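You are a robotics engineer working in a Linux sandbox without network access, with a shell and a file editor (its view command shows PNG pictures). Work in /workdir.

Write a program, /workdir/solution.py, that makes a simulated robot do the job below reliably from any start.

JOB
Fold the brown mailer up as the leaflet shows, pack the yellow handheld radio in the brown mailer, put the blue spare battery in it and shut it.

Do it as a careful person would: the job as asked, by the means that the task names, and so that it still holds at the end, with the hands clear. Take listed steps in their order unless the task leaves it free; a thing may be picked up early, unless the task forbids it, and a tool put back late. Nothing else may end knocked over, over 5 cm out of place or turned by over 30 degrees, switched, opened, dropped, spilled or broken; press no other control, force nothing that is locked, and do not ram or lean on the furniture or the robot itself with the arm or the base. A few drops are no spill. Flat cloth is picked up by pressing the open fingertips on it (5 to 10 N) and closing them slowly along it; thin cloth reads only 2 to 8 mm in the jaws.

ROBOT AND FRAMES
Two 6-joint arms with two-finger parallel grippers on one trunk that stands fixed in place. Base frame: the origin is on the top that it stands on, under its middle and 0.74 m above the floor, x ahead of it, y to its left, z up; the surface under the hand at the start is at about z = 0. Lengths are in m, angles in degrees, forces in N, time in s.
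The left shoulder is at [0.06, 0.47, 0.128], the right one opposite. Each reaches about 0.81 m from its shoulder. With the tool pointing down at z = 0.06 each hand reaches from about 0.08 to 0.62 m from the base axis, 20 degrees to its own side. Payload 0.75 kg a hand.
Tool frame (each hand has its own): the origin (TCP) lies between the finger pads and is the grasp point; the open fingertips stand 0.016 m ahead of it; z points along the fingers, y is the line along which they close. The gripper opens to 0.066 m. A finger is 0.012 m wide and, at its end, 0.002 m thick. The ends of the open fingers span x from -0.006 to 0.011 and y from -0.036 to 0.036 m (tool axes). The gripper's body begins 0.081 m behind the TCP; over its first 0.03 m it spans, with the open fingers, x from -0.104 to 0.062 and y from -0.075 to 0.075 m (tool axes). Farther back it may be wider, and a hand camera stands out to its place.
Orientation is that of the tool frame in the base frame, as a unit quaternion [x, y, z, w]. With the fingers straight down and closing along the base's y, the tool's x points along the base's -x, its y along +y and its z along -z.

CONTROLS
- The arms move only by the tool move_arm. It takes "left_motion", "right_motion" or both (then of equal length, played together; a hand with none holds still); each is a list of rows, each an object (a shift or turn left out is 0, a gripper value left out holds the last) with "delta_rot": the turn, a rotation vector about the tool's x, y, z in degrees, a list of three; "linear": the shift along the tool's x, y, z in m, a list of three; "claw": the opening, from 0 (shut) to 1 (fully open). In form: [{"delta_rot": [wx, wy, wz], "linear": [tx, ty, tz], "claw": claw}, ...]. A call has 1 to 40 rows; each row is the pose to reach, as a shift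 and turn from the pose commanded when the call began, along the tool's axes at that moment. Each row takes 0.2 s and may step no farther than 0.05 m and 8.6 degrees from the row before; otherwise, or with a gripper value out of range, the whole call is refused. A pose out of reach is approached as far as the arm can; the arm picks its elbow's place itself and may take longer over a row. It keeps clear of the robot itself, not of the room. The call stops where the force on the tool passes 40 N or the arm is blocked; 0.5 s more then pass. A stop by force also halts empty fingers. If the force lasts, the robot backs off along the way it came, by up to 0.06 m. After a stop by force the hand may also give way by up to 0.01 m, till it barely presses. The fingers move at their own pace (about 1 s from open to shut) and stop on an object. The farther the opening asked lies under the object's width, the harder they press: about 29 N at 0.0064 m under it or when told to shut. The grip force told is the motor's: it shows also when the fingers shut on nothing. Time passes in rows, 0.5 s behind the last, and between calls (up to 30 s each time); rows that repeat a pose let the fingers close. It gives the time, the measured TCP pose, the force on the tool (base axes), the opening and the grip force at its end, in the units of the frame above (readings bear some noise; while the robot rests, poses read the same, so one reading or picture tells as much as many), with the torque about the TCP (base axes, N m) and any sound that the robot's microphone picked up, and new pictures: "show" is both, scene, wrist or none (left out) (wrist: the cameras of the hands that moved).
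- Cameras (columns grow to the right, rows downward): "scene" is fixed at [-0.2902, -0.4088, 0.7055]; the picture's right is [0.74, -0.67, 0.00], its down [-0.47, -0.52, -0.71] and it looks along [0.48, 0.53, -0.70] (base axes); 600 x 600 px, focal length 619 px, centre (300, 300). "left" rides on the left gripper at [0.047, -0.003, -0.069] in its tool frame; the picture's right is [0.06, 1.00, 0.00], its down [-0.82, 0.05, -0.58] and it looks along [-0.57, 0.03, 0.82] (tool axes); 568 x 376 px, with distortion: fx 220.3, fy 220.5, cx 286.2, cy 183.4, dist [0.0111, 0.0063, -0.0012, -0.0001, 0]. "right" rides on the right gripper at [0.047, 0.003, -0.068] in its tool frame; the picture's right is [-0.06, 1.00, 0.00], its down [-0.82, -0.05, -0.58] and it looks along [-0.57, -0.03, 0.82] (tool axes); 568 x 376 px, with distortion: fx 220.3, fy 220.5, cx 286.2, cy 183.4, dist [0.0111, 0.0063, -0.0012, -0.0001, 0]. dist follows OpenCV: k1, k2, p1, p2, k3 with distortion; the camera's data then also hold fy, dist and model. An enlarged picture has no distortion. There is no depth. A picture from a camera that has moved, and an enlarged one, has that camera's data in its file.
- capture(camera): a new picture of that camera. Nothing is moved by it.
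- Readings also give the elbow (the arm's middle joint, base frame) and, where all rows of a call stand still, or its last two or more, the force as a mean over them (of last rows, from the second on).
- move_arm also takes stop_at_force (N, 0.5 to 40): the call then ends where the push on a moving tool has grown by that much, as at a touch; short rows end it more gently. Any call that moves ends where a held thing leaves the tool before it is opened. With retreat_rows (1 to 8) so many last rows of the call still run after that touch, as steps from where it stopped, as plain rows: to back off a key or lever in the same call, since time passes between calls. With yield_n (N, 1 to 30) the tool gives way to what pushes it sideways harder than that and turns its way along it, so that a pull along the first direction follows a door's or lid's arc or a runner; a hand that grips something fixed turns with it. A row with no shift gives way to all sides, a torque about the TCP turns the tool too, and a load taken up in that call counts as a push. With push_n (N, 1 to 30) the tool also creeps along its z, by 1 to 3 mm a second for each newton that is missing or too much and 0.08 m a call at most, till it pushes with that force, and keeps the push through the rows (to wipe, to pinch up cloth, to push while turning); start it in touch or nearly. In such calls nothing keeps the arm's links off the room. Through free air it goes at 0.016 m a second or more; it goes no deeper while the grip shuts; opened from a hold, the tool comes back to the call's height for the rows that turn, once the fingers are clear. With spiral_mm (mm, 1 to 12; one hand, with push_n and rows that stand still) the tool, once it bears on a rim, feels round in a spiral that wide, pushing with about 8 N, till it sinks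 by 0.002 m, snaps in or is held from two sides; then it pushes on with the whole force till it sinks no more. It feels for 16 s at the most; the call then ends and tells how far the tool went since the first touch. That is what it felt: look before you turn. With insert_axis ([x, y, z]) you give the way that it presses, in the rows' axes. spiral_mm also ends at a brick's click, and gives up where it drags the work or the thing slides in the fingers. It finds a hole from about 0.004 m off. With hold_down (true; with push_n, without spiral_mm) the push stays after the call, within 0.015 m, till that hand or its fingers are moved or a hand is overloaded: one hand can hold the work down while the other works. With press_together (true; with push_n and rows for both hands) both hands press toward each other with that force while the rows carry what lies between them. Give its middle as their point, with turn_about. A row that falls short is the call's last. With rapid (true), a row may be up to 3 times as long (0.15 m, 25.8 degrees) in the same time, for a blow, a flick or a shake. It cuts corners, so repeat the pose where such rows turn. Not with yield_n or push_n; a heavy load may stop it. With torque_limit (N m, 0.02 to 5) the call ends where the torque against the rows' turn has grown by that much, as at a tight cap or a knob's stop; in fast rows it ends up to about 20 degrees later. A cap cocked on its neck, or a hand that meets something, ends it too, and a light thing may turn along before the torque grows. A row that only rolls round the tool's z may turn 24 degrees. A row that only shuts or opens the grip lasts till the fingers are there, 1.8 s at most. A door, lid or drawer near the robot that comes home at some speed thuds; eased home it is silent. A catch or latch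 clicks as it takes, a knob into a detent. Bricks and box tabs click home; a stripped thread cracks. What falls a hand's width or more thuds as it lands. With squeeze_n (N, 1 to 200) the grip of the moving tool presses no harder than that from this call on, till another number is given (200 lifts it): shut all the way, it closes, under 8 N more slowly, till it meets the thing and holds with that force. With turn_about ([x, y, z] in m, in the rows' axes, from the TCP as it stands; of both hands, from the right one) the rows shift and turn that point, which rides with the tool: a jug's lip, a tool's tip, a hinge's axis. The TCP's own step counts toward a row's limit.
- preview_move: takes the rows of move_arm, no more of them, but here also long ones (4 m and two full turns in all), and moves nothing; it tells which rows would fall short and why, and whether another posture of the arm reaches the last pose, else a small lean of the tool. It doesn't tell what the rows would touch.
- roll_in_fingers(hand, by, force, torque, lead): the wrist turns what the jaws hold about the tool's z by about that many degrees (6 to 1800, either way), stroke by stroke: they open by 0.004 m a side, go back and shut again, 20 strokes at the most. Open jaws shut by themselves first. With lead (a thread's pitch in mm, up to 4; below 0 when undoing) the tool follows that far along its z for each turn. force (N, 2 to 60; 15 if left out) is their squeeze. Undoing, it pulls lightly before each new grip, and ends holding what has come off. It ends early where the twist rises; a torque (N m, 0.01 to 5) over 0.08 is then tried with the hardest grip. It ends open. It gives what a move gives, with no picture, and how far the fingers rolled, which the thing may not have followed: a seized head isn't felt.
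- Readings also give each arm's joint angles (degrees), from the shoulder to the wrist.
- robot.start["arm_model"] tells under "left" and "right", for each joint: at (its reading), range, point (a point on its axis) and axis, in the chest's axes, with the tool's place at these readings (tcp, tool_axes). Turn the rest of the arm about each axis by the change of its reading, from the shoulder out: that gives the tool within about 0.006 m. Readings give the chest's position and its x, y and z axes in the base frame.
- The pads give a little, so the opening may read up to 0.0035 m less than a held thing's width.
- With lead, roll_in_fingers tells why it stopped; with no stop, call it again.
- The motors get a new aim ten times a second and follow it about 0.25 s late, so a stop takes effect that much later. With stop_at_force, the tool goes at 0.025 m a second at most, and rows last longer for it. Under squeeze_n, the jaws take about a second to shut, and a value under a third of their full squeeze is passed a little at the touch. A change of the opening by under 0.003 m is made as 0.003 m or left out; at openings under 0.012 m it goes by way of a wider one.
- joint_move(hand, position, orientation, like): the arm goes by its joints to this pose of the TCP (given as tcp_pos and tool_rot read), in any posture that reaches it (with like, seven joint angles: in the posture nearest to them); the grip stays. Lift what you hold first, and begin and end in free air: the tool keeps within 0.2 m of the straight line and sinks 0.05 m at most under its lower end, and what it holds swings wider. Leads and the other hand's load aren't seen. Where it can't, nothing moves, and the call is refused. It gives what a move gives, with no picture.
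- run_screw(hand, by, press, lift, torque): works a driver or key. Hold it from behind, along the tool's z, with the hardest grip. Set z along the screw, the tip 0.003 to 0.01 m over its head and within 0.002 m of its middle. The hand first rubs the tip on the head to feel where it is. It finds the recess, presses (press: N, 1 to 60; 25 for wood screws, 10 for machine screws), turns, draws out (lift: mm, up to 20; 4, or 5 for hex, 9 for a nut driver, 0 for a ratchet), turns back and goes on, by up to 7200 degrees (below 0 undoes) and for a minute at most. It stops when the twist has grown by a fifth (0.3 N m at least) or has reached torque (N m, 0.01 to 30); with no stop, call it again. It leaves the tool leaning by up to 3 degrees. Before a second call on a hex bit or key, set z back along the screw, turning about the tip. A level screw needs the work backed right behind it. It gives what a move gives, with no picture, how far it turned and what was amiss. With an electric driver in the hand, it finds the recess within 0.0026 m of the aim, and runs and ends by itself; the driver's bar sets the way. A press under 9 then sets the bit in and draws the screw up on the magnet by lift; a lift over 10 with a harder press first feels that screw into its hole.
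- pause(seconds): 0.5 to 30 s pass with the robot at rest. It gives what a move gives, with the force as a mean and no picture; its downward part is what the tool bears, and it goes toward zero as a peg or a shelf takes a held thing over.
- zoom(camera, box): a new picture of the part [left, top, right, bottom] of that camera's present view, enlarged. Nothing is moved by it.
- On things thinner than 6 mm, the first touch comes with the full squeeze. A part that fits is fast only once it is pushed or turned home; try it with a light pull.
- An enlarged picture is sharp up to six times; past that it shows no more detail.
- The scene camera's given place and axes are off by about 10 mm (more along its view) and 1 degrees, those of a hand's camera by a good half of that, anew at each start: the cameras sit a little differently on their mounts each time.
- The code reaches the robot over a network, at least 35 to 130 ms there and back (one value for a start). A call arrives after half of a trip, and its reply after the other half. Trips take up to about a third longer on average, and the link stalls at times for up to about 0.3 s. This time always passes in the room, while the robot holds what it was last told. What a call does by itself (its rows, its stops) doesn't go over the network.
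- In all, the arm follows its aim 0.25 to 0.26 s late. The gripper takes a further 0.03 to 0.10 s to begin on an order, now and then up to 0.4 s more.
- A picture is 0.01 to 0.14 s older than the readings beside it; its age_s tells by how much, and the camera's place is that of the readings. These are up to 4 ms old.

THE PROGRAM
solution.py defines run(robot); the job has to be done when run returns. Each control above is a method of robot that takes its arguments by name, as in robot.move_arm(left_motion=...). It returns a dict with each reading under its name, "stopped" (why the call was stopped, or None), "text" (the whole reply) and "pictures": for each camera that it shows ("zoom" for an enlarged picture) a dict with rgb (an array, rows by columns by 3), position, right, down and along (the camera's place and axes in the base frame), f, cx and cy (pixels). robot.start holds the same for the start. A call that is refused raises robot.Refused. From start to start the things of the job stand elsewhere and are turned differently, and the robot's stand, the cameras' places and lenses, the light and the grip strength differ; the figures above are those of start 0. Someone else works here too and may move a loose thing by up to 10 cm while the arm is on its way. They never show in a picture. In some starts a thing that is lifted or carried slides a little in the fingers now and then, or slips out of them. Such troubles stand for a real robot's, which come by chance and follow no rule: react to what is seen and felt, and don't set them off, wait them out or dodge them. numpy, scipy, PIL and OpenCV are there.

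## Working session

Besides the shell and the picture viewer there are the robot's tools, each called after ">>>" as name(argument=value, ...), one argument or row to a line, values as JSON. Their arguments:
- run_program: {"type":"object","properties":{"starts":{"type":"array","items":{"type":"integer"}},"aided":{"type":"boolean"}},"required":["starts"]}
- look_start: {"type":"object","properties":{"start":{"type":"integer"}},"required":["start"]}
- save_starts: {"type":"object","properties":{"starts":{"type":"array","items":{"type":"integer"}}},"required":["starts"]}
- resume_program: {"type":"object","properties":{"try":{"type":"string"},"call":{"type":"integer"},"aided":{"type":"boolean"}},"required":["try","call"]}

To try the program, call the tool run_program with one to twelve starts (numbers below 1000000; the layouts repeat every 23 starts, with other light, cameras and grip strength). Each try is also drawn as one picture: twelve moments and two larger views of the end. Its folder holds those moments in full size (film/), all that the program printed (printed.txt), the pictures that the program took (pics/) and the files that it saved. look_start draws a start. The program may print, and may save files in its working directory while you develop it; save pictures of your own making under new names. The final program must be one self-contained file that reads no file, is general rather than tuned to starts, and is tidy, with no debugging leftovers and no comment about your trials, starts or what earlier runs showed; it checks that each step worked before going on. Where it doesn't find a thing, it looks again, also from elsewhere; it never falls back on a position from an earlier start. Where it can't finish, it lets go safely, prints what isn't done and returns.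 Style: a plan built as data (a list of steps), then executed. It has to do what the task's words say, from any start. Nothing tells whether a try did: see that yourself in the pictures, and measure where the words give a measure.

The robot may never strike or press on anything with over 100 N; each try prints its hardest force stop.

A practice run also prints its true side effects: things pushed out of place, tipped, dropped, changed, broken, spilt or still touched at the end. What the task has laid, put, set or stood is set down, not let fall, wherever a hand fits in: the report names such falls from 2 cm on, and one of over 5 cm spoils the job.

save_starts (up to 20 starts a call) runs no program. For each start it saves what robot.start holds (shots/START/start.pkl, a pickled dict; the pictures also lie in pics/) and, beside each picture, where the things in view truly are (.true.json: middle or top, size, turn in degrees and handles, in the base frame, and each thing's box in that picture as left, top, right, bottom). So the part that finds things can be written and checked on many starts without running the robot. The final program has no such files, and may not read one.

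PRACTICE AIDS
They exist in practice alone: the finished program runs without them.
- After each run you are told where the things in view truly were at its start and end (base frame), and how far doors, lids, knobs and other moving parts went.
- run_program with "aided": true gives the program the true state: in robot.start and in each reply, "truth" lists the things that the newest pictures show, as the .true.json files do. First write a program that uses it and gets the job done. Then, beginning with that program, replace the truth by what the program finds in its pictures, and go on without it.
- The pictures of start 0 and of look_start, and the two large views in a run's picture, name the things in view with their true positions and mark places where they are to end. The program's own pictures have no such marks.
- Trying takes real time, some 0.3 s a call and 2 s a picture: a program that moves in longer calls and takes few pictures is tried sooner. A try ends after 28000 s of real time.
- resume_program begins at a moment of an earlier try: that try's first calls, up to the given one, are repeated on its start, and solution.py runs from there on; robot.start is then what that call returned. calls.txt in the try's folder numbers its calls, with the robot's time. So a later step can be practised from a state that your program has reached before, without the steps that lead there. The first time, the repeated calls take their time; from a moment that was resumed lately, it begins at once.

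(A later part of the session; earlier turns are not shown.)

```bash
cd /workdir && cat src/40_cell.py src/80_plan.py
```

```text
# ---------------------------------------------------------------- the work cell

class Cell:
    """The rig, what is known of the mailer, and the ways of looking at it and taking hold of it."""

    ZERO_SPREAD = (1.5, 0.6, 0.6, 3.5, 2.0, 4.0)
    MOUNT_SPREAD = (6, 6, 8, 0.5, 0.5, 0.5)
    SCENE_SPREAD = (7, 7, 12, 0.7, 0.7, 0.7)
    GAZES = ((0, 0, 330, 20, 10, 0), (0, 30, 260, 10, -15, -50), (30, 30, 250, 35, 15, 45),
             (-40, 110, 190, 0, -10, 30), (40, 100, 190, 30, 20, -30), (-40, 60, 190, 30, -20, 0))

    def __init__(self, robot):
        self.rig = Rig(robot)
        self.arms = self.rig.arms
        self.mailer = Mailer()
        self.scene_mount = np.zeros(6)
        self.agreement = 0.0
        self.fast = set()               # the panels that the side walls' tabs have made fast

    # Way points

    def tip(self, spot, azimuth, tilt=0.0, slant=0.0, camera=-1, claw=0.0, finger=0, force=(0, 0, 0)):
        """A way point, in the mailer's frame, for the tip of one finger or for the middle between both.

        The fingers close along the azimuth; finger 1 is the one on that side, finger -1 the other. The wrist tilts
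        toward the azimuth and slants to the left of it, and the camera is to its left (1) or right (-1).
        """
        R = self.mailer.R @ spin(azimuth * EZ) @ spin(tilt * EY) @ spin(-slant * EX) @ axes(-EZ, camera * EX)
        at = vec(0, camera * finger * (OPENING / 2 * claw + 1), TIP)
        return Way(self.mailer.at(*spot) - R @ at, R, claw, self.mailer.R @ np.asarray(force, float), at)

    def grip(self, spot, along, camera, claw=0.0, force=(0, 0, 0)):
        """A way point, in the mailer's frame, with the fingertips at a spot, pointing along, and the camera to one side."""
        R = self.mailer.R @ axes(along, np.cross(along, camera))
        return Way(self.mailer.at(*spot) - TIP * R[:, 2], R, claw, self.mailer.R @ np.asarray(force, float))

    def aside(self, hand):
        return Way(vec(270, 380 * SIDE[hand], 220), axes(-EZ, EY))

    def gaze(self, hand, target, distance, lean, pitch, yaw):
        """A way point from which the hand's camera sees the target above the fingers."""
        R = spin(yaw * EZ) @ spin(-SIDE[hand] * lean * EX) @ spin(pitch * EY) @ axes(-EZ, EY)
        return Way(target - R @ (vec(47, 0, -69) + distance * vec(-sin(20), 0, cos(20))), R, claw=1)

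    def post(self, hand):
        """A way point clear of the mailer on the hand's own side, looking at it."""
        side, mailer = SIDE[hand], self.mailer
        tall = [side * (y - mailer.place[1]) + 65 for _, y, z in mailer.corners() if z > 150]
        spot = mailer.R.T @ vec(max(0, 210 - mailer.place[0]), side * max([150] + tall), 170)
        return self.tip(spot, 180 - mailer.place[2], 0, -side * 12, -side, claw=1)

    # Looking

    def view(self, camera):
        picture = self.rig.call("capture", camera=camera)["pictures"][camera]
        return View(picture, self.arms.get(camera), self.scene_mount)

    def calibrate(self):
        """Find the blank, then both arms' joint zeros and the cameras' mounts from views of it."""
        rig, mailer = self.rig, self.mailer
        for hand in HANDS:
            rig.jump(hand, self.aside(hand))
        scene = self.view("scene")
        mailer.place[:] = search_blank([scene], range(-180, 180, 4))
        everything, all_views = loose(self.scene_mount, self.SCENE_SPREAD), [scene]
        fit([scene], mailer, loose(mailer.place, (30, 30, 5)) + everything, (10, 8, 5, 3))
        place = mailer.place.copy()
        for hand, arm in self.arms.items():
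            unknowns, views = loose(arm.zero, self.ZERO_SPREAD) + loose(arm.mount, self.MOUNT_SPREAD), []
            for dx, dy, distance, lean, pitch, yaw in self.GAZES:
                target = vec(max(place[0], 130) + 70 + dx, place[1] + SIDE[hand] * dy, 0)
                rig.move({hand: [self.gaze(hand, target, distance, lean, pitch, SIDE[hand] * yaw)]}, speed=150, rest=2)
                views.append(self.view(hand))
                if len(views) == 1:
                    mailer.place[:] = search_blank(views, place[2] + np.arange(-12, 13, 3))
                fit(views, mailer, loose(mailer.place, (12, 12, 1.5)) + unknowns,
                    (30, 30, 20, 12, 8, 4) if len(views) < 4 else (15, 8, 4), np.r_[place, np.zeros(12)])
            rig.swing({hand: [self.aside(hand)]})
            everything += unknowns
            all_views += views
            place = mailer.place.copy() if hand == "left" else place
        edges = fit(all_views, mailer, loose(mailer.place, (20, 20, 3)) + everything,
                    (25, 15, 8, 5, 3, 3), np.r_[place, np.zeros(30)])
        self.agreement = min(agreement([each]) for each in edges)

    def calibrated(self):
        """Whether every view of the blank has agreed with the others."""
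        return self.agreement > 0.3

    def look(self, *panels, also=("front", "back", "lid")):
        """Measure the mailer's place and the folds of these panels, unless they are held or fast."""
        mailer = self.mailer
        views = [self.view(hand) for hand, arm in self.arms.items() if not arm.held] + [self.view("scene")]
        known = self.fast | {arm.held for arm in self.arms.values()}
        panels = [name for name in NAMES if name in panels + also and name not in known]
        spreads = [10 if name in panels else 0.1 if name in self.fast else 1 for name in NAMES]
        unknowns = loose(mailer.place, (5, 5, 2)) + loose(mailer.folds, spreads)[1:]
        place, folds = mailer.place.copy(), mailer.folds.copy()
        for far in (False, True):
            if far:
                Outline(views, mailer).roam(panels)
            edges = fit(views, mailer, unknowns, (20, 12, 8, 4, 3))
            if Outline(views, mailer).search(panels):
                edges = fit(views, mailer, unknowns, (20, 12, 8, 4, 3))
            if agreement(edges) > 0.18:
                return
            mailer.place[:], mailer.folds[:] = place, folds
        raise Failed("the mailer cannot be made out")

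    def folded(self, least):
        """Whether each of these panels is seen to be folded at least so far."""
        self.look(*least)
        return all(self.mailer[name] >= angle for name, angle in least.items())

    def near(self, place, distance, turn):
        off = self.mailer.place - place
        return np.hypot(*off[:2]) < distance and abs(off[2]) < turn

    def placed(self, place):
        self.look()
        return self.near(place, 30, 18)

    # Taking hold and letting go

    def approach(self, ways):
        """Bring hands from free air to just short of these way points."""
        self.rig.swing({hand: [way.back(70), way.back(12)] for hand, way in ways.items()})

    def leave(self, hands, clear=70):
        """Draw hands back along their fingers."""
        self.rig.move({hand: [self.arms[hand].goal.back(0), self.arms[hand].goal.back(clear)] for hand in hands}, speed=200)

    def retire(self, *hands):
        """Let go and stand clear."""
        for hand in hands:
            self.release(hand)
        self.rig.swing({hand: [self.post(hand)] for hand in hands}, rest=1)

    def bear_down(self, hand, way):
        """Press on the mailer with the shut fingers."""
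        arm = self.arms[hand]
        self.rig.swing({hand: [way.back(90), way.back(15)]})
        self.rig.move({hand: [way.back(0), way.but(force=-6 * EZ)]}, speed=50, rest=1)
        self.rig.move({hand: [way.but(arm.miss()[2] * EZ)]})
        arm.hold("floor")

    def take(self, hand, panel, way_to, claw=0.5, thickness=CARD):
        """Look from just short of a panel, then pinch it at the way point that way_to gives."""
        if self.arms[hand].held == panel:
            return
        self.release(hand)
        self.rig.swing({hand: [way_to().back(100).but(claw=claw)]}, rest=1)
        self.look(panel)
        way = way_to().but(claw=claw, force=(0, 0, 0))
        self.rig.move({hand: [way.back(50)]}, speed=200)
        self.rig.move({hand: [way, way.but(claw=0)]}, speed=60, rest=3)
        self.pinched(hand, panel, thickness)

    def pinched(self, hand, thing, thickness=CARD):
        """Check by their opening that the shut fingers have this thing between them."""
        arm, least = self.arms[hand], max(1, thickness - 5)
        if not least < arm.width < thickness + 3:
            raise Failed(f"the {hand} hand did not get the {thing}; its fingers stand {arm.width:.0f} mm apart")
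        arm.hold(thing, least)

    def release(self, hand):
        arm = self.arms[hand]
        if arm.held:
            way = arm.goal.back(0)
            opened = way.but(claw=0.35 if arm.least > 0 else None)
            arm.hold()
            self.rig.move({hand: [way, opened, opened, opened.back(85)]}, speed=150)

    def slide(self, hand, goal):
        """Slide the mailer to a place with the hand that holds it."""
        if self.near(goal, 5, 2):
            return
        mailer, way, path = self.mailer, self.arms[hand].goal, []
        begin, origin, turned = mailer.place.copy(), mailer.at(0, 0, 0), mailer.R
        for share, bearing in ((0, 0), (0.25, 0), (0.5, 0), (0.75, 0), (1, 0), (1, 1)):
            mailer.place[:] = begin + share * (goal - begin)
            turn = mailer.R @ turned.T
            path.append(Way(mailer.at(0, 0, 0) + turn @ (way.p - origin), turn @ way.R, way.claw,
                            bearing * turn @ way.force, way.at))
        self.rig.move({hand: path}, speed=90)

    def withdraw(self):
        """From wherever the hands are: open them on the card, draw them out and raise them. A load stays in its hand."""
        self.rig.halt()
        for hand, arm in sorted(self.arms.items(), key=lambda entry: bool(entry[1].held)):
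            if arm.held not in LOADS:
                arm.hold()
            way = arm.goal.but(claw=None if arm.held else max(0.35, arm.goal.claw))
            try:
                self.rig.move({hand: [way, way, way.back(70)]})
            except Failed:
                self.rig.halt()
        for hand, arm in self.arms.items():
            out = arm.goal.p[:2] - arm.points[0, :2]
            spot = arm.points[0, :2] + unit(out) * np.clip(np.linalg.norm(out), 260, 420)
            self.rig.swing({hand: [Way(vec(*spot, 240), axes(-EZ, arm.goal.R[:, 1]))]})

    def recover(self):
        """Get the hands clear and see afresh how the mailer lies."""
        self.withdraw()
        x, y, _ = self.mailer.place
        free = [hand for hand, arm in self.arms.items() if not arm.held]
        targets = {hand: vec(max(x, 150) + 50, SIDE[hand] * max(SIDE[hand] * y + 30, -80), 50) for hand in free}
        self.rig.swing({hand: [self.gaze(hand, target, 300, 20, 0, 0)] for hand, target in targets.items()}, rest=2)
        self.look()
        self.retire(*free)


# ---------------------------------------------------------------- the plan

# Where the mailer is slid for each stage, so that both hands reach their parts of it: x, y and turn of its floor.
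FOR_FRONT, FOR_LID, FOR_BACK = vec(145, 150, -26), vec(155, 145, -42), vec(165, 180, -15)
FOR_FIRST_EAR, FOR_EARS = vec(215, 138, 0), vec(220, 128, -15)
FOR_RIGHT_SIDE, FOR_LEFT_SIDE = vec(220, 138, -10), vec(225, 15, 12)
FOR_FLAPS, FOR_PACKING = vec(185, 0, 0), vec(200, 5, 70)

# Each step names a method of Packer with its arguments, and another that tells whether it has worked.
Step = namedtuple("Step", "name action check")
PLAN = [
    Step("find the blank", ("calibrate",), ("calibrated",)),
    Step("lay the blank ready", ("drag", FOR_FRONT), ("placed", FOR_FRONT)),
    Step("raise the front wall", ("raise_front",), ("folded", {"front": 80, "left front ear": -60, "right front ear": -60})),
    Step("lift the lid", ("lift_lid", FOR_LID), ("lid_lifted",)),
    Step("raise the back wall", ("raise_back", FOR_BACK), ("folded", {"back": 60})),
    Step("fold the right front ear in", ("fold_front_ear", "right", FOR_FIRST_EAR), ("folded", {"right front ear": 74})),
    Step("fold the right back ear in", ("fold_back_ear", "right", FOR_EARS), ("folded", {"right back ear": 74})),
    Step("fold the left front ear in", ("fold_front_ear", "left", FOR_EARS), ("folded", {"left front ear": 74})),
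    Step("fold the left back ear in", ("fold_back_ear", "left", FOR_EARS), ("folded", {"left back ear": 74})),
    Step("lift the right side", ("lift_side", "right", FOR_RIGHT_SIDE), ("folded", {"right outer": 20, "right spine": -20})),
    Step("roll the right side over", ("roll_side", "right", FOR_RIGHT_SIDE), ("rolled", "right")),
    Step("lock the right side", ("lock_side", "right"), ("locked", "right")),
    Step("lift the left side", ("lift_side", "left", FOR_LEFT_SIDE), ("folded", {"left outer": 20, "left spine": -20})),
    Step("roll the left side over", ("roll_side", "left", FOR_LEFT_SIDE), ("rolled", "left")),
    Step("lock the left side", ("lock_side", "left"), ("locked", "left")),
    Step("fold the left wing in", ("fold_wing", "left", FOR_FLAPS), ("folded", {"left wing": 78})),
    Step("fold the right wing in", ("fold_wing", "right", FOR_FLAPS), ("folded", {"right wing": 78})),
    Step("fold the tuck flap", ("fold_tuck", FOR_FLAPS), ("folded", {"tuck": 28})),
    Step("turn the box for packing", ("set_box", FOR_PACKING), ("placed", FOR_PACKING)),
    Step("pack the radio", ("pack", RADIO), ("packed", RADIO)),
    Step("put the spare battery in", ("pack", BATTERY), ("packed", BATTERY)),
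    Step("bring the lid over", ("tip_lid",), ("folded", {"lid": -5, "tuck": 0})),
    Step("shut the mailer", ("shut_lid",), ("folded", {"lid": 84, "tuck": 0})),
]
ATTEMPTS = 4


def carry_out(packer, step):
    """Try a step till its check holds. After a failure the hands are got clear and the mailer is looked at afresh."""
    do = lambda method, *arguments: getattr(packer, method)(*arguments)
    for attempt in range(ATTEMPTS):
        try:
            if attempt:
                packer.recover()
                if do(*step.check):
                    return True
            do(*step.action)
            if do(*step.check):
                return True
            raise Failed("it is not seen to have worked")
        except Failed as failure:
            print(f"Trouble with the step '{step.name}': {failure}.")
    return False


def run(robot):
    packer, left = Packer(robot), list(PLAN)
    while left and carry_out(packer, left[0]):
        left.pop(0)
    try:
        packer.finish()
    except Failed as failure:
        print(f"The hands could not be brought clear: {failure}.")
    print("Not done: " + "; ".join(step.name for step in left) + "." if left else "The mailer is folded, packed and shut.")
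```

```bash
cd /workdir && cat src/60_shut.py src/70_pack.py src/35_items.py
```

```text
# ---------------------------------------------------------------- the lid

class Closer(Folder):
    """The moves that fold the lid's flaps and shut it."""

    TUCK_GRIPS = {"left": (35, 20), "right": (54, 38)}

    def lid_spot(self, rise, along, v=0.0, tuck=0.0, radius=0.0, off=0.0):
        """A point along the lid and, at this fold of the tuck flap, along the flap and off its outer face."""
        way = lambda angle: vec(cos(angle), 0, sin(angle))
        hinge = Hinge(HALF_U, v, 0).at(self.mailer["back"], WALL)
        return hinge + along * way(rise) + radius * way(rise + tuck) + off * way(rise + tuck - 90)

    def note_lid(self, rise, tuck):
        self.mailer["lid"], self.mailer["tuck"] = rise - self.mailer["back"], tuck

    def pinch_tuck(self, hand, rise, tuck=0.0, weight=0.0, grip=None):
        """The fingers on both faces of the tuck flap, reaching in over its corner and pushing toward the lid's hinge."""
        side, (v, slant) = SIDE[hand], grip or self.TUCK_GRIPS[hand]
        force = -weight * vec(cos(rise), 0, sin(rise))
        return self.tip(self.lid_spot(rise, LID, side * v, tuck, 22), 180, rise + tuck - 90, -side * slant, -side, 0, 0, force)

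    def stand_lid(self, hand, place):
        """Hold the lid upright by its tuck flap with this hand, and free the other."""
        mailer, other = self.mailer, OTHER[hand]
        if self.arms[hand].held == "tuck":
            return
        if hand == "left":
            self.stand_lid("right", place)
        else:
            self.bring("left", place, 30)
            self.retire("right")
        self.take(hand, "tuck", lambda: self.pinch_tuck(hand, mailer.rise, mailer["tuck"]), 0.7)
        paths = {hand: [self.pinch_tuck(hand, rise) for rise in np.linspace(mailer.rise, 88, 4)] + [self.pinch_tuck(hand, 88, 0, 8)]}
        if self.arms[other].held == "tuck":
            paths[other] = [self.pinch_tuck(other, 88)]
        self.note_lid(88, 0)
        self.rig.move(paths, rest=1)
        self.release(other)

    def fold_wing(self, hand, place):
        """Sweep the wing on this hand's side in."""
        side, name, mailer = SIDE[hand], f"{hand} wing", self.mailer

        def finger(angle, force=0.0, spare=0):
            inward = vec(-sin(mailer.rise), 0, cos(mailer.rise))
            way, normal = side * cos(angle) * EY + sin(angle) * inward, side * sin(angle) * EY - cos(angle) * inward
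            off, tilt = np.interp(angle, (0, 45, 90, 160), (12, 12, 7, 6)), np.interp(angle, (0, 90, 150), (-8, 0, 16))
            spot = self.lid_spot(mailer.rise, 58, side * WING_V) + 41 * way + (off + spare) * normal
            return self.tip(spot, 180, tilt, -side * 30, -side, force=-force * normal)

        self.stand_lid(OTHER[hand], place)
        first = finger(0, spare=12)
        self.rig.swing({hand: [finger(60, spare=40).back(50), first.back(60)]})
        mailer[name] = 160
        self.rig.move({hand: [first] + [finger(angle, 2) for angle in np.linspace(8, 160, 8)]}, speed=80, rest=1)
        self.rig.call("pause", seconds=3)
        mailer[name] = 92
        self.rig.move({hand: [finger(angle) for angle in (135, 110, 75)] + [finger(75).back(60)]}, speed=120, rest=1)

    def fold_tuck(self, place):
        """Lay the lid back while the pinched tuck flap stays upright."""
        rig, middle = self.rig, (14, 13)
        self.stand_lid("left", place)
        self.hold_front("right", 15, 14)
        first, second = self.pinch_tuck("left", 88), self.pinch_tuck("left", 70, grip=middle)
        self.note_lid(70, 0)
        rig.move({"left": [first, first.but(claw=0.2), second.but(claw=0.2), second]}, rest=2)
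        for steps in (((52, 25), (35, 55), (24, 85), (20, 108)), ((30, 85), (42, 58))):
            self.note_lid(*steps[-1])
            rig.move({"left": [self.pinch_tuck("left", *step, grip=middle) for step in steps]}, rest=3)
        self.release("left")
        self.note_lid(57, 44)
        self.retire("left")

    def set_box(self, place):
        """Turn the box so that the right hand is before it and the left hand behind it."""
        self.hold_front("right", 15, 14)
        self.rig.swing({"left": [self.aside("left")]})
        self.slide("right", place)
        self.retire(*HANDS)

    def push_tuck(self, rise, tuck, tilt, claw, force=0.0, way=None, spare=0.0):
        """The front finger on the outer face of the tuck flap, pushing square to it or in the given direction."""
        way = rise + tuck + 90 if way is None else way
        spot = self.lid_spot(rise, LID, 0, tuck, 34, 2.5 + spare)
        return self.tip(spot, 180, tilt, 0, -1, claw, 1, force * vec(cos(way), 0, sin(way)))

    def tip_lid(self):
        """Bring the lid forward over the box by bearing down on its tuck flap with the left hand."""
        mailer, rig = self.mailer, self.rig
        rise, tuck = mailer.rise, mailer["tuck"]
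        first = self.push_tuck(rise, tuck, -18, 0, spare=12)
        rig.swing({"left": [first.back(50).but(20 * EZ), first.back(35)], "right": [self.aside("right")]})
        steps = [(rise, tuck, -18, 0, 1)] + [step for step in (
            (62, 56, -18, 0, 2), (75, 64, -15, 0, 3), (95, 70, -15, 0, 3.5), (115, 70, -15, 0, 3.5), (132, 66, -15, 0, 3.5))
            if step[0] > rise]
        self.note_lid(132, 66)
        rig.move({"left": [first] + [self.push_tuck(*step) for step in steps]}, speed=80, rest=1)
        self.note_lid(97, 55)
        last = self.push_tuck(95, 40, -25, 0)
        rig.move({"left": [self.push_tuck(115, 55, -15, 0), last, last.but(mailer.R @ vec(50, 0, 30))]}, speed=150)
        self.retire(*HANDS)

    def shut_lid(self):
        """With the left hand behind the box, curl the tuck flap in with one finger and press the lid home with the other."""
        mailer, rig = self.mailer, self.rig
        rise, tuck, behind = mailer.rise, mailer["tuck"], mailer.R @ EX
        stop = self.tip((HALF_U + 3, 0, 48), 180, -38)
        first = self.push_tuck(rise, tuck, 10, 0.68, spare=10)
        rig.swing({"left": [stop.but(20 * behind).back(110), stop.but(20 * behind).back(20)]})
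        rig.swing({"right": [first.back(60).but(mailer.R @ vec(-60, 0, 0)), first.back(25)]})
        rig.move({"left": [stop.but(8 * behind), stop], "right": [first]}, speed=60, rest=1)
        steps = [(rise, tuck, 10, 1)] + [(max(rise, least), *rest) for least, *rest in (
            (116, 64, 14, 3), (127, 82, 18, 5), (132, 100, 22, 7), (138, 116, 24, 8), (147, 118, 24, 8), (156, 112, 24, 8))]
        ways = [self.push_tuck(rise, tuck, tilt, 0.68, force, rise + 175) for rise, tuck, tilt, force in steps]
        self.note_lid(156, 112)
        rig.move({"right": ways, "left": [stop.but(force=-0.6 * max(0, way.force @ behind) * behind) for way in ways]},
                 speed=50, rest=1)
        ways = [self.tip(self.lid_spot(rise, 62, off=2), 180, tilt, 0, -1, 1, -1, -weight * EZ)
                for rise, tilt, weight in ((159, 18, 5), (170, 8, 8), (180, 0, 10), (180, 0, 16))]
        self.note_lid(180, 90)
        rig.move({"right": ways, "left": [stop]}, speed=50, rest=3)
        self.leave(HANDS, 60)
        self.retire(*HANDS)


# ---------------------------------------------------------------- packing

class Packer(Closer):
    """The moves that lay things in the box with the right hand, each on the one before."""

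    LOOKOUTS = ((150, -240), (250, -200), (120, -130), (60, -300), (260, -340))
    ELBOW_Y = -542

    def __init__(self, robot):
        super().__init__(robot)
        self.stack = {}                 # the things in the box and their places, from the floor up
        self.source = None              # the way point at which the load was picked up
        self.stilt = 0.0                # how far the fingertips are above the load's underside
        self.lean = 0                   # how far the hand leans on the load
        self.ahead = 1                  # 1 if the load's head points the way of the camera, else -1

    def astride(self, place, z, lean, claw=None, weight=0.0):
        """The fingertips at this height on both sides of a thing, the hand leaning away from the right shoulder."""
        R = axes(-EZ, heading(place[2] % 180 + 90)) @ spin(lean * EY)
        return Way(vec(*place[:2], z) - TIP * R[:, 2], R, claw, -weight * EZ)

    def least_lean(self, place, z):
        """How far the hand must lean there for the elbow to stay off the wall on the robot's right."""
        arm = self.arms["right"]
        for lean in (0, 10, 20, 30):
            if arm.chain(arm.posture(self.astride(place, z, lean)))[2][2, 1] > self.ELBOW_Y:
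                return lean
        raise Failed("there is no room for the right arm")

    def over_box(self, u, v, z, lean, claw=None):
        return self.astride(np.r_[self.mailer.at(u, v, 0)[:2], self.mailer.place[2] - 90], z, lean, claw)

    def level(self):
        return CARD + sum(item.size[2] for item in self.stack)

    def sight(self, item, spot, z, reach):
        """The place of a thing and the height that it lies on, as seen from above a spot, or None."""
        self.rig.swing({"right": [self.astride(spot, z, self.least_lean(spot, z), 1)]}, rest=2)
        view = self.view("right")
        place = item.find(view, BOARD, spot, reach)
        if place is None:
            return None
        floor = 0.0 if item.on_table(view, place) else BOARD
        place = item.find(view, floor, place, 15)
        return None if place is None else (place, floor)

    def seek(self, item):
        """Look for a thing from one place after another, then close in on it till it lies still under the hand."""
        for spot in self.LOOKOUTS:
            seen = self.sight(item, (*spot, -90), 230, 190)
            for height in (120, 55, 55, 55):
                if seen is None:
                    break
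                before, floor = seen
                seen = self.sight(item, before, floor + height, 120)
                if seen and height < 100 and np.hypot(*(seen[0] - before)[:2]) < 8:
                    return seen
        raise Failed(f"the {item.name} is nowhere to be seen")

    def pick(self, item):
        rig, arm = self.rig, self.arms["right"]
        place, floor = self.seek(item)
        self.lean = lean = self.least_lean(place, 95)
        z = floor + item.size[2] - 12 + lean / 8
        rig.move({"right": [self.astride(place, z + 22, lean, 1)]}, rest=1)
        rig.settle(["right"])
        rig.move({"right": [self.astride(place, z, lean, claw) for claw in (1, 0.5)]}, speed=50, rest=3)
        self.pinched("right", item.name, item.size[1])
        self.source, self.stilt = arm.goal, arm.point(arm.goal.at)[2] - floor
        self.ahead = np.sign(heading(place[2]) @ arm.goal.R[:, 0])
        rig.move({"right": [self.astride(place, 85 + self.stilt, lean)]}, speed=150)

    def set_down(self, way, weight=3):
        """Lower the load on to what is under it and open the fingers just enough."""
        rig, arm = self.rig, self.arms["right"]
        rig.move({"right": [way.but(8 * EZ), way.but(force=-weight * EZ)]}, speed=50, rest=2)
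        if arm.miss()[2] > 10:
            raise Failed(f"the {arm.held} has met something on its way down")
        opened = way.but(claw=(arm.width + 6) / OPENING)
        arm.hold()
        rig.move({"right": [opened, opened, opened.but(40 * EZ)]})

    def pack(self, item):
        rig, mailer = self.rig, self.mailer
        rig.swing({"left": [self.aside("left")]})
        if not self.arms["right"].held:
            self.pick(item)
        v = self.ahead * item.head / 2
        for place in self.stack.values():
            v = mailer.local(vec(*place[:2], 0))[1]
        path = [self.over_box(u, v, self.stilt + z, self.lean) for u, z in ((-110, 85), (-8, 85), (0, 72))]
        rig.move({"right": path}, speed=150, rest=1)
        rig.settle(["right"])
        self.set_down(self.over_box(0, v, self.level() + self.stilt, self.lean))

    def packed(self, item):
        """Whether a thing is seen lying in the box, clear of where the lid's flaps go in."""
        mailer, rig = self.mailer, self.rig
        if self.arms["right"].held:
            return False
        rig.move({"right": [self.over_box(-15, 0, 115, 0, 1)]}, speed=150, rest=2)
        place = item.find(self.view("right"), self.level(), mailer.place, 70)
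        rig.move({"right": [self.over_box(-110, 0, 130, 0)]}, speed=200)
        if place is None:
            return False
        length, width = item.size[:2] / 2
        corners = item.laid(place, 0, np.array([(a, b) for a in (-length, length + item.head) for b in (-width, width)]))
        if any(abs(u) > HALF_U - 8 or abs(v) > WING_V - 2 for u, v, _ in map(mailer.local, corners)):
            return False
        self.stack[item] = place
        return True

    def finish(self):
        """Put back what is still held and bring both hands clear."""
        self.withdraw()
        if self.arms["right"].held:
            self.rig.swing({"right": [self.source.but(60 * EZ)]})
            self.set_down(self.source)
        self.rig.swing({hand: [self.aside(hand)] for hand in HANDS}, rest=1)


# ---------------------------------------------------------------- the things to pack

class Item:
    """A flat thing with a coloured rim: its body's size, the rim's width, and how far it sticks out at its head."""

    def __init__(self, name, size, rim, head, tint):
        self.name, self.size, self.rim, self.head, self.tint = name, vec(*size), rim, head, tint
        along, across = np.meshgrid(*(np.arange(-half - 5.5, half + 6) for half in self.size[:2] / 2))
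        self.spots = np.c_[along.ravel(), across.ravel()]
        depth = (self.size[:2] / 2 - np.abs(self.spots)).min(1)
        self.band, self.margin = (depth > 0) & (depth < rim), depth < -1
        self.weights = self.band / self.band.sum() - self.margin / self.margin.sum()

    def laid(self, place, z, spots=None):
        """Points of the top face when the body's middle and its head's azimuth are at this place."""
        flat = place[:2] + (self.spots if spots is None else spots) @ spin(place[2] * EZ)[:2, :2].T
        return np.c_[flat, np.full(len(flat), z)]

    def find(self, view, floor, middle, reach):
        """Where a view shows it lying at this height within reach of a point: x, y and azimuth, or None."""
        cell, z, camera = 2.0, floor + self.size[2], view.camera()
        colour = np.clip(self.tint(view), 0, 1).astype(np.float32)
        shown = lambda image, points: view.sample(image, view.project(points, camera))
        half = int(np.hypot(*self.size[:2]) / 2 / cell) + 5
        steps = cell * np.arange(-int(reach / cell) - half, int(reach / cell) + half + 1)
        grid = np.stack([*np.meshgrid(middle[0] + steps, middle[1] + steps), np.full((len(steps),) * 2, z)], -1)
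        evidence, best = shown(colour, grid), (-np.inf, None)
        for turn in range(0, 180, 5):
            pattern = np.zeros((2 * half + 1,) * 2, np.float32)
            columns, rows = np.round(self.laid(vec(0, 0, turn), 0)[:, :2].T / cell).astype(int) + half
            np.add.at(pattern, (rows, columns), self.weights)
            _, score, _, (column, row) = cv2.minMaxLoc(cv2.matchTemplate(evidence, pattern, cv2.TM_CCORR))
            if score > best[0]:
                best = score, vec(*grid[row + half, column + half, :2], turn)
        result = minimize(lambda place: -shown(colour, self.laid(place, z)) @ self.weights, best[1], method="Nelder-Mead",
                          options={"initial_simplex": best[1] + 2 * np.eye(4, 3), "xatol": 0.1, "fatol": 1e-3})
        place, self.score = result.x, -result.fun
        if self.score < 0.22:
            return None
        keys = self.spots[(np.abs(self.spots[:, 0] + 13) < 3) & (np.abs(self.spots[:, 1]) < 14)]
        if shown(view.light, self.laid(place, z, keys)).mean() < shown(view.light, self.laid(place, z, -keys)).mean():
            place[2] -= 180
        return place

    def on_table(self, view, place):
        around = self.laid(place, 0, 1.3 * self.spots[self.margin])
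        return view.sample(view.table, view.project(around)).mean() > 0.6


BOARD = 10.0
RADIO = Item("radio", (93, 49, 22), 4, 32, lambda view: np.minimum((view.green - 0.3) / 0.5, view.red / 0.2))
BATTERY = Item("battery", (72, 44, 17), 5, 0, lambda view: (-view.green - 0.35) / 0.25 * (view.light > 20))
LOADS = (RADIO.name, BATTERY.name)
```

```bash
cd /workdir && cat src/20_mailer.py src/30_vision.py
```

```text
# ---------------------------------------------------------------- the mailer
# Its own frame: u from the front wall to the lid, v to the left, z up from the table (mm).

CARD = 3.0
HALF_U, HALF_V, WALL = 54.0, 90.9, 65.0
EAR_V, WING_V, LID, SPINE, INNER = 87.4, 79.6, 104.5, 6.6, 62.4
SLOTS = [[(a, s * 81.7), (b, s * 81.7), (b, s * 86.2), (a, s * 86.2)]
         for s in (1, -1) for a, b in ((16.8, 39.6), (-39.6, -16.8))]


def die_cut():
    """Each panel of the flat blank: parent, a point of its crease, the way it lies from there, outline."""
    across = lambda half: half + [(u, -v) for u, v in half[::-1]]
    along = lambda half: half + [(-u, v) for u, v in half[::-1]]
    panels = {
        "floor": (None, None, None, across([(-54, 90.9), (54, 90.9)])),
        "front": ("floor", (-54, 0), (-1, 0), across([(-54, 87.4), (-118.8, 87.4), (-118.8, 11), (-113.3, 9.6),
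                                                      (-109.3, 5.6), (-107.8, 0.1)])),
        "back": ("floor", (54, 0), (1, 0), across([(54, 87.4), (119, 87.4)])),
        "lid": ("back", (119, 0), (1, 0), across([(119, 79.6), (223.5, 79.6)])),
        "tuck": ("lid", (223.5, 0), (1, 0), across([(223.5, 75.4), (261.5, 75.4), (269.2, 73.9), (275.6, 69.5),
                                                    (280, 63.1), (281.5, 55.4)])),
    }
    ear = [(57, 87.4), (57, 133), (60.9, 137), (100.9, 137), (114.9, 112.3), (116.7, 87.4)]
    for hand, s in SIDE.items():
        for name, parent, v, outline in (
                ("front ear", "front", 87.4, [(-u, v) for u, v in ear]),
                ("back ear", "back", 87.4, ear),
                ("wing", "lid", 79.6, [(121.8, 79.6), (123, 89.4), (126.2, 98), (133.1, 108.4), (141.3, 116.8),
                                       (152.7, 126.3), (165.4, 135.4), (196.9, 135.4), (216.8, 79.6)]),
                ("outer", "floor", 90.9, along([(54, 90.9), (55.2, 96.7), (55.2, 155.9)])),
                ("spine", f"{hand} outer", 155.9, along([(51.2, 155.9), (51, 162.5)])),
                ("inner", f"{hand} spine", 162.5, along([(51, 162.5), (48.4, 224.9), (38.6, 224.9), (36.8, 228),
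                                                         (19.5, 228), (18, 224.9)]))):
            panels[f"{hand} {name}"] = (parent, (0, s * v), (0, s), [(u, s * v) for u, v in outline])
    return panels


PANELS = die_cut()
NAMES = list(PANELS)


def inside(points, outline):
    """Which of these plane points lie within a polygon."""
    a = np.asarray(outline, float)
    b = np.roll(a, -1, 0)
    x, y = points[:, :1], points[:, 1:2]
    crossing = a[:, 0] + (y - a[:, 1]) * (b[:, 0] - a[:, 0]) / (b[:, 1] - a[:, 1] + 1e-12)
    return (((a[:, 1] > y) != (b[:, 1] > y)) & (x < crossing)).sum(1) % 2 == 1


def edge_samples(step=3.5):
    """Points along the panels' edges, with their outward directions and their panels."""
    points, normals, owners = [], [], []
    for index, outline, sense in [(i, p[3], 1) for i, p in enumerate(PANELS.values())] + [(0, s, -1) for s in SLOTS]:
        corners = np.array(outline, float)
        sense *= np.sign(cv2.contourArea(corners.astype(np.float32), True))
        for a, b in zip(corners, np.roll(corners, -1, 0)):
            length = np.linalg.norm(b - a)
            count = int(length / step) if length > 5 else 0
            for k in range(count):
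                points.append(a + (b - a) * (k + 0.5) / count)
                normals.append(sense * vec(b[1] - a[1], a[0] - b[0]) / length)
                owners.append(index)
    flat = lambda rows, z: np.c_[rows, np.full(len(rows), z)]
    return flat(points, CARD / 2), flat(normals, 0), np.array(owners)


EDGE_POINTS, EDGE_NORMALS, EDGE_OWNERS = edge_samples()
CORNERS = np.array([(u, v, CARD / 2) for panel in PANELS.values() for u, v in panel[3]])
CORNER_OWNERS = np.array([index for index, panel in enumerate(PANELS.values()) for _ in panel[3]])


class Mailer:
    """Where the mailer lies (x, y, turn) and how far each crease is folded."""

    def __init__(self):
        self.place = np.zeros(3)
        self.folds = np.zeros(len(NAMES))

    def __getitem__(self, name):
        return self.folds[NAMES.index(name)]

    def __setitem__(self, name, angle):
        self.folds[NAMES.index(name)] = angle

    @property
    def rise(self):
        """The lid's angle to the table behind the box."""
        return self["back"] + self["lid"]

    @property
    def R(self):
        return spin(self.place[2] * EZ)

    def at(self, u, v, z):
        return vec(*self.place[:2], 0) + self.R @ vec(u, v, z)

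    def local(self, point):
        return self.R.T @ (point - self.at(0, 0, 0))

    def frames(self):
        """For each panel the turn and the shift that take it from the flat blank to where it is."""
        turns, shifts = [self.R], [self.at(0, 0, 0)]
        for (parent, point, way, _), angle in zip(list(PANELS.values())[1:], self.folds[1:]):
            fold, pivot = spin(angle * vec(way[1], -way[0], 0)), vec(*point, CARD / 2)
            index = NAMES.index(parent)
            shifts.append(shifts[index] + turns[index] @ (pivot - fold @ pivot))
            turns.append(turns[index] @ fold)
        return np.array(turns), np.array(shifts)

    def corners(self):
        turns, shifts = self.frames()
        return np.einsum("nij,nj->ni", turns[CORNER_OWNERS], CORNERS) + shifts[CORNER_OWNERS]

    def range_along(self, eye, rays):
        """At which multiple of each ray from the eye the card is first met."""
        nearest = np.full(len(rays), np.inf)
        for name, turn, shift in zip(NAMES, *self.frames()):
            origin, way = turn.T @ (eye - shift), rays @ turn
            share = (np.copysign(CARD / 2, origin[2] - CARD / 2) + CARD / 2 - origin[2]) / (way[:, 2] + 1e-12)
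            spots = origin[:2] + share[:, None] * way[:, :2]
            hit = (share > 0) & inside(spots, PANELS[name][3])
            for slot in SLOTS if name == "floor" else ():
                hit &= ~inside(spots, slot)
            nearest = np.where(hit, np.minimum(nearest, share), nearest)
        return nearest


# ---------------------------------------------------------------- pictures

class View:
    """A picture, the calibrated place of its camera, and its colours relative to the green table top."""

    def __init__(self, picture, arm=None, mount=None):
        self.rgb = np.asarray(picture["rgb"])
        self.lens = {key: picture[key] for key in ("f", "fy", "cx", "cy", "dist") if key in picture}
        self.arm, self.mount = arm, arm.mount if arm else mount
        self.p = 1e3 * np.array(picture["position"], float)
        self.R = Rotation.from_matrix(np.c_[picture["right"], picture["down"], picture["along"]]).as_matrix()
        if arm:
            self.q = arm.q.copy()
            p, R = arm.chain(self.q)[:2]
            self.p, self.R = R.T @ (self.p - p), R.T @ self.R
        smooth = cv2.GaussianBlur(self.rgb.astype(np.float32), (0, 0), 0.7) + 3
        self.light = smooth.mean(2)
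        red, green = np.log(smooth[..., 0] / smooth[..., 1]), np.log(smooth[..., 1] / smooth[..., 2])
        top = (red < -0.06) & (green > 0) & (green - red > 0.2) & (self.light > 35)
        cast = (np.median(red[top]), np.median(green[top])) if top.sum() > 1000 else (-0.18, 0.15)
        self.red, self.green = red - cast[0], green - cast[1]
        self.table = (self.red < 0.1) & (np.abs(self.green) < 0.13) & (self.light > 22)
        self.card = (self.red > 0.25) & (self.red < 0.6) & (self.green > 0.04) & (self.green < 0.42) & (self.light > 25)
        self.brown = smooth[..., 0] * np.exp(-cast[0] - 0.18) - 0.5 * (smooth[..., 1] + smooth[..., 2])

    def camera(self):
        p, R = self.p + self.R @ self.mount[:3], self.R @ spin(self.mount[3:])
        if self.arm:
            tcp, tool = self.arm.chain(self.q + self.arm.zero)[:2]
            p, R = tcp + tool @ p, tool @ R
        return p, R

    def project(self, points, camera=None):
        """Pixel positions of base-frame points; those behind the camera come far outside the picture."""
        p, R = camera or self.camera()
        local = (points - p) @ R
        depth = np.maximum(local[..., 2], 1.0)
        x, y = local[..., 0] / depth, local[..., 1] / depth
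        k1, k2, p1, p2, k3 = self.lens.get("dist", np.zeros(5))
        r2 = np.minimum(x * x + y * y, 4)
        gain = 1 + r2 * (k1 + r2 * (k2 + r2 * k3))
        x, y = x * gain + 2 * p1 * x * y + p2 * (r2 + 2 * x * x), y * gain + p1 * (r2 + 2 * y * y) + 2 * p2 * x * y
        pixels = np.stack([self.lens["cx"] + self.lens["f"] * x,
                           self.lens["cy"] + self.lens.get("fy", self.lens["f"]) * y], -1)
        return np.where(local[..., 2:] > 20, pixels, -1e4)

    def holds(self, pixels, margin=0):
        height, width = self.light.shape
        return (pixels > margin).all(-1) & (pixels[..., 0] < width - margin) & (pixels[..., 1] < height - margin)

    @staticmethod
    def sample(image, pixels):
        return map_coordinates(image.astype(np.float32), [pixels[..., 1] - 0.5, pixels[..., 0] - 0.5], order=1)


class Edges:
    """The mailer's edges that a view should show against the table, and where it does show them."""

    def __init__(self, view, mailer, reach):
        self.view, self.mailer = view, mailer
        camera = view.camera()
        turns, shifts = (part[EDGE_OWNERS] for part in mailer.frames())
        placed = lambda flat: np.einsum("nij,nj->ni", turns, flat) + shifts
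        rays = camera[0] - placed(EDGE_POINTS)
        facing = np.einsum("ni,ni->n", turns[:, :, 2], rays) / np.linalg.norm(rays, axis=1)
        flat = EDGE_POINTS + np.sign(facing)[:, None] * EZ * CARD / 2
        pixels = view.project(placed(flat), camera)
        outward = view.project(placed(flat + EDGE_NORMALS), camera) - pixels
        normals = view.project(placed(flat + np.cross(EDGE_NORMALS, EZ)), camera) - pixels
        normals = normals[:, ::-1] * (1, -1) / (np.linalg.norm(normals, axis=1, keepdims=True) + 1e-9)
        scale = (normals * outward).sum(1)
        normals *= np.sign(scale)[:, None]
        keep = np.flatnonzero(view.holds(pixels, 5) & (np.abs(facing) > 0.15))
        meets = lambda mm: mailer.range_along(camera[0], placed(flat + mm * EDGE_NORMALS)[keep] - camera[0])
        keep = keep[(meets(-0.5) > 0.99) & np.isinf(meets(3.5))]
        narrow = np.isfinite(meets(9))
        if reach > 8:
            keep, narrow = keep[~narrow], narrow[~narrow]
        self.expected = len(keep)
        shift, found = self.search(pixels[keep], normals[keep], reach, narrow)
        keep = keep[found]
        self.flat, self.owners, self.normals = flat[keep], EDGE_OWNERS[keep], normals[keep]
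        self.seen = pixels[keep] + shift[found, None] * self.normals

    def search(self, pixels, normals, reach, narrow):
        """Along each normal, the nearest good step from card to something else."""
        steps = np.arange(-reach - 10, reach + 10.01, 0.5)
        lines = pixels[:, None] + steps[None, :, None] * normals[:, None]
        total = lambda image: np.pad(np.cumsum(self.view.sample(image, lines), 1), ((0, 0), (1, 0)))
        card, table, brown = total(self.view.card), total(self.view.table), self.view.sample(self.view.brown, lines)
        k = np.arange(20, len(steps) - 20)
        drop = (brown[:, k - 1] - brown[:, k + 1]) * self.view.holds(lines[:, k], 3)
        on_card = (card[:, k - 2] - card[:, k - 10]) / 8 > 0.7
        on_table = ((table[:, k + 20] - table[:, k + 3]) / 17 > 0.35) | (narrow[:, None] & (drop > 3))
        score = drop * on_card * on_table * (1 - 0.5 * np.abs(steps[k]) / reach)
        rows, best = np.arange(len(pixels)), score.argmax(1)
        found = (score[rows, best] > 1) & (best > 0) & (best < len(k) - 1)
        best = np.clip(best, 1, len(k) - 2)
        a, b, c = drop[rows, best - 1], drop[rows, best], drop[rows, best + 1]
        return steps[k][best] + 0.5 * np.clip(0.5 * (a - c) / (a - 2 * b + c - 1e-6), -1, 1), found

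    def misfit(self, frames=None):
        turns, shifts = frames or self.mailer.frames()
        points = np.einsum("nij,nj->ni", turns[self.owners], self.flat) + shifts[self.owners]
        return ((self.view.project(points) - self.seen) * self.normals).sum(1)

    def agreeing(self):
        return np.abs(self.misfit()) < 1.5


def fit(views, mailer, unknowns, reaches, centres=None):
    """Adjust the unknowns, given as (array, index, spread), till the mailer's edges lie where the views show them."""
    get = lambda: np.array([array[index] for array, index, _ in unknowns])
    spread = np.array([s for _, _, s in unknowns], float)
    centres = get() if centres is None else centres

    def misfit(values):
        for (array, index, _), value in zip(unknowns, values):
            array[index] = value
        frames = mailer.frames()
        return np.concatenate([e.misfit(frames) for e in edges])

    for reach in reaches:
        edges = [Edges(view, mailer, reach) for view in views]
        values = get()
        base = misfit(values)
        J = np.array([(misfit(values + 0.01 * e) - base) / 0.01 for e in np.eye(len(values))]).T
        step = np.zeros(len(values))
        for _ in range(5):
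            weight = 1 / (1 + ((base + J @ step) / (0.15 * reach)) ** 2) / (0.4 * reach) ** 2
            information = J.T @ (J * weight[:, None]) + np.diag(spread ** -2)
            step = -np.linalg.solve(information, J.T @ (weight * base) + (values - centres) / spread ** 2)
        misfit(values + step)
    return edges


def agreement(edges):
    """The share of the expected edge points that were found in their places."""
    return sum(each.agreeing().sum() for each in edges) / max(1, sum(each.expected for each in edges))


def loose(array, spreads):
    return [(array, index, spread) for index, spread in enumerate(spreads)]


class Outline:
    """How much more card than table (mm2) the views show where the mailer is taken to be."""

    def __init__(self, views, mailer):
        self.mailer, self.layers = mailer, []
        for view in views:
            p, R = view.camera()
            evidence = cv2.resize((1.0 * view.card - view.table).astype(np.float32), None, fx=0.5, fy=0.5, interpolation=cv2.INTER_AREA)
            area = (2 * np.linalg.norm(mailer.at(0, 0, 0) - p) / view.lens["f"]) ** 2
            self.layers.append((view, p, R, area * evidence))
        self.best = self.score()

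    def score(self):
        corners, total = self.mailer.corners(), 0.0
        for view, p, R, evidence in self.layers:
            ahead = np.maximum(0, 21 - (corners - p) @ R[:, 2])
            pixels = np.round(8 * view.project(corners + ahead[:, None] * R[:, 2], (p, R)) - 8).astype(np.int32)
            mask = np.zeros(evidence.shape, np.uint8)
            for outline in np.split(pixels, np.flatnonzero(np.diff(CORNER_OWNERS)) + 1):
                cv2.fillPoly(mask, [outline], 1, shift=4)
            total += evidence[mask > 0].sum()
        return total

    def try_steps(self, array, steps, gain):
        """Take the best of these changes to the mailer's place or folds, if it gains enough."""
        before, scores = array.copy(), []
        for step in steps:
            array[:] = before + step
            scores.append(self.score())
        better = max(scores) > self.best + gain
        array[:] = before + better * steps[np.argmax(scores)]
        self.best = max(scores) if better else self.best
        return better

    def search(self, panels):
        """Move the mailer and bend these panels as far as the views plainly ask for it. Tells whether they do."""
        mailer, first = self.mailer, self.best
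        for _ in range(8):
            moved = False
            for size in (40, 20, 10, 5):
                moved |= self.try_steps(mailer.place, size * np.r_[np.diag((1, 1, 0.4)), -np.diag((1, 1, 0.4))], 1000)
            for name in panels:
                bend = 1.0 * (np.array(NAMES) == name)
                ways = [bend - along * (np.array(NAMES) == "lid") for along in range(3 if name == "back" else 1)]
                angles = np.arange(-70, 91, 8) if name == "lid" else np.arange(0, 121, 8)
                moved |= self.try_steps(mailer.folds, [way * (angle - mailer[name]) for way in ways for angle in angles], 600)
            if not moved:
                break
        return self.best > first

    def roam(self, panels):
        """The same, from the best of many places far around."""
        self.try_steps(self.mailer.place, (np.indices((7, 7, 9)).reshape(3, -1).T - (3, 3, 4)) * (40, 40, 18), 1000)
        self.search(panels)


def search_blank(views, turns):
    """The place at which the flat blank best covers the card that the views show."""
    cell, half = 4.0, 85
    grid = np.stack([*np.meshgrid(np.arange(-400, 800, cell), np.arange(-500, 700, cell)), np.full((300, 300), CARD)], -1)
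    evidence = np.zeros(grid.shape[:2], np.float32)
    for view in views:
        evidence += view.sample(1.0 * view.card - view.table, view.project(grid))
    best = (-np.inf, None)
    for turn in turns:
        shape = np.zeros((2 * half + 1, 2 * half + 1), np.uint8)
        for panel in PANELS.values():
            corners = np.array(panel[3]) @ spin(turn * EZ)[:2, :2].T / cell + half
            cv2.fillPoly(shape, [np.round(16 * corners).astype(np.int32)], 1, shift=4)
        pattern = 2 * shape.astype(np.float32) - cv2.dilate(shape, np.ones((11, 11), np.uint8))
        _, score, _, (column, row) = cv2.minMaxLoc(cv2.matchTemplate(evidence, pattern, cv2.TM_CCORR))
        if score > best[0]:
            best = score, vec(*grid[row + half, column + half, :2], turn)
    return best[1]
```

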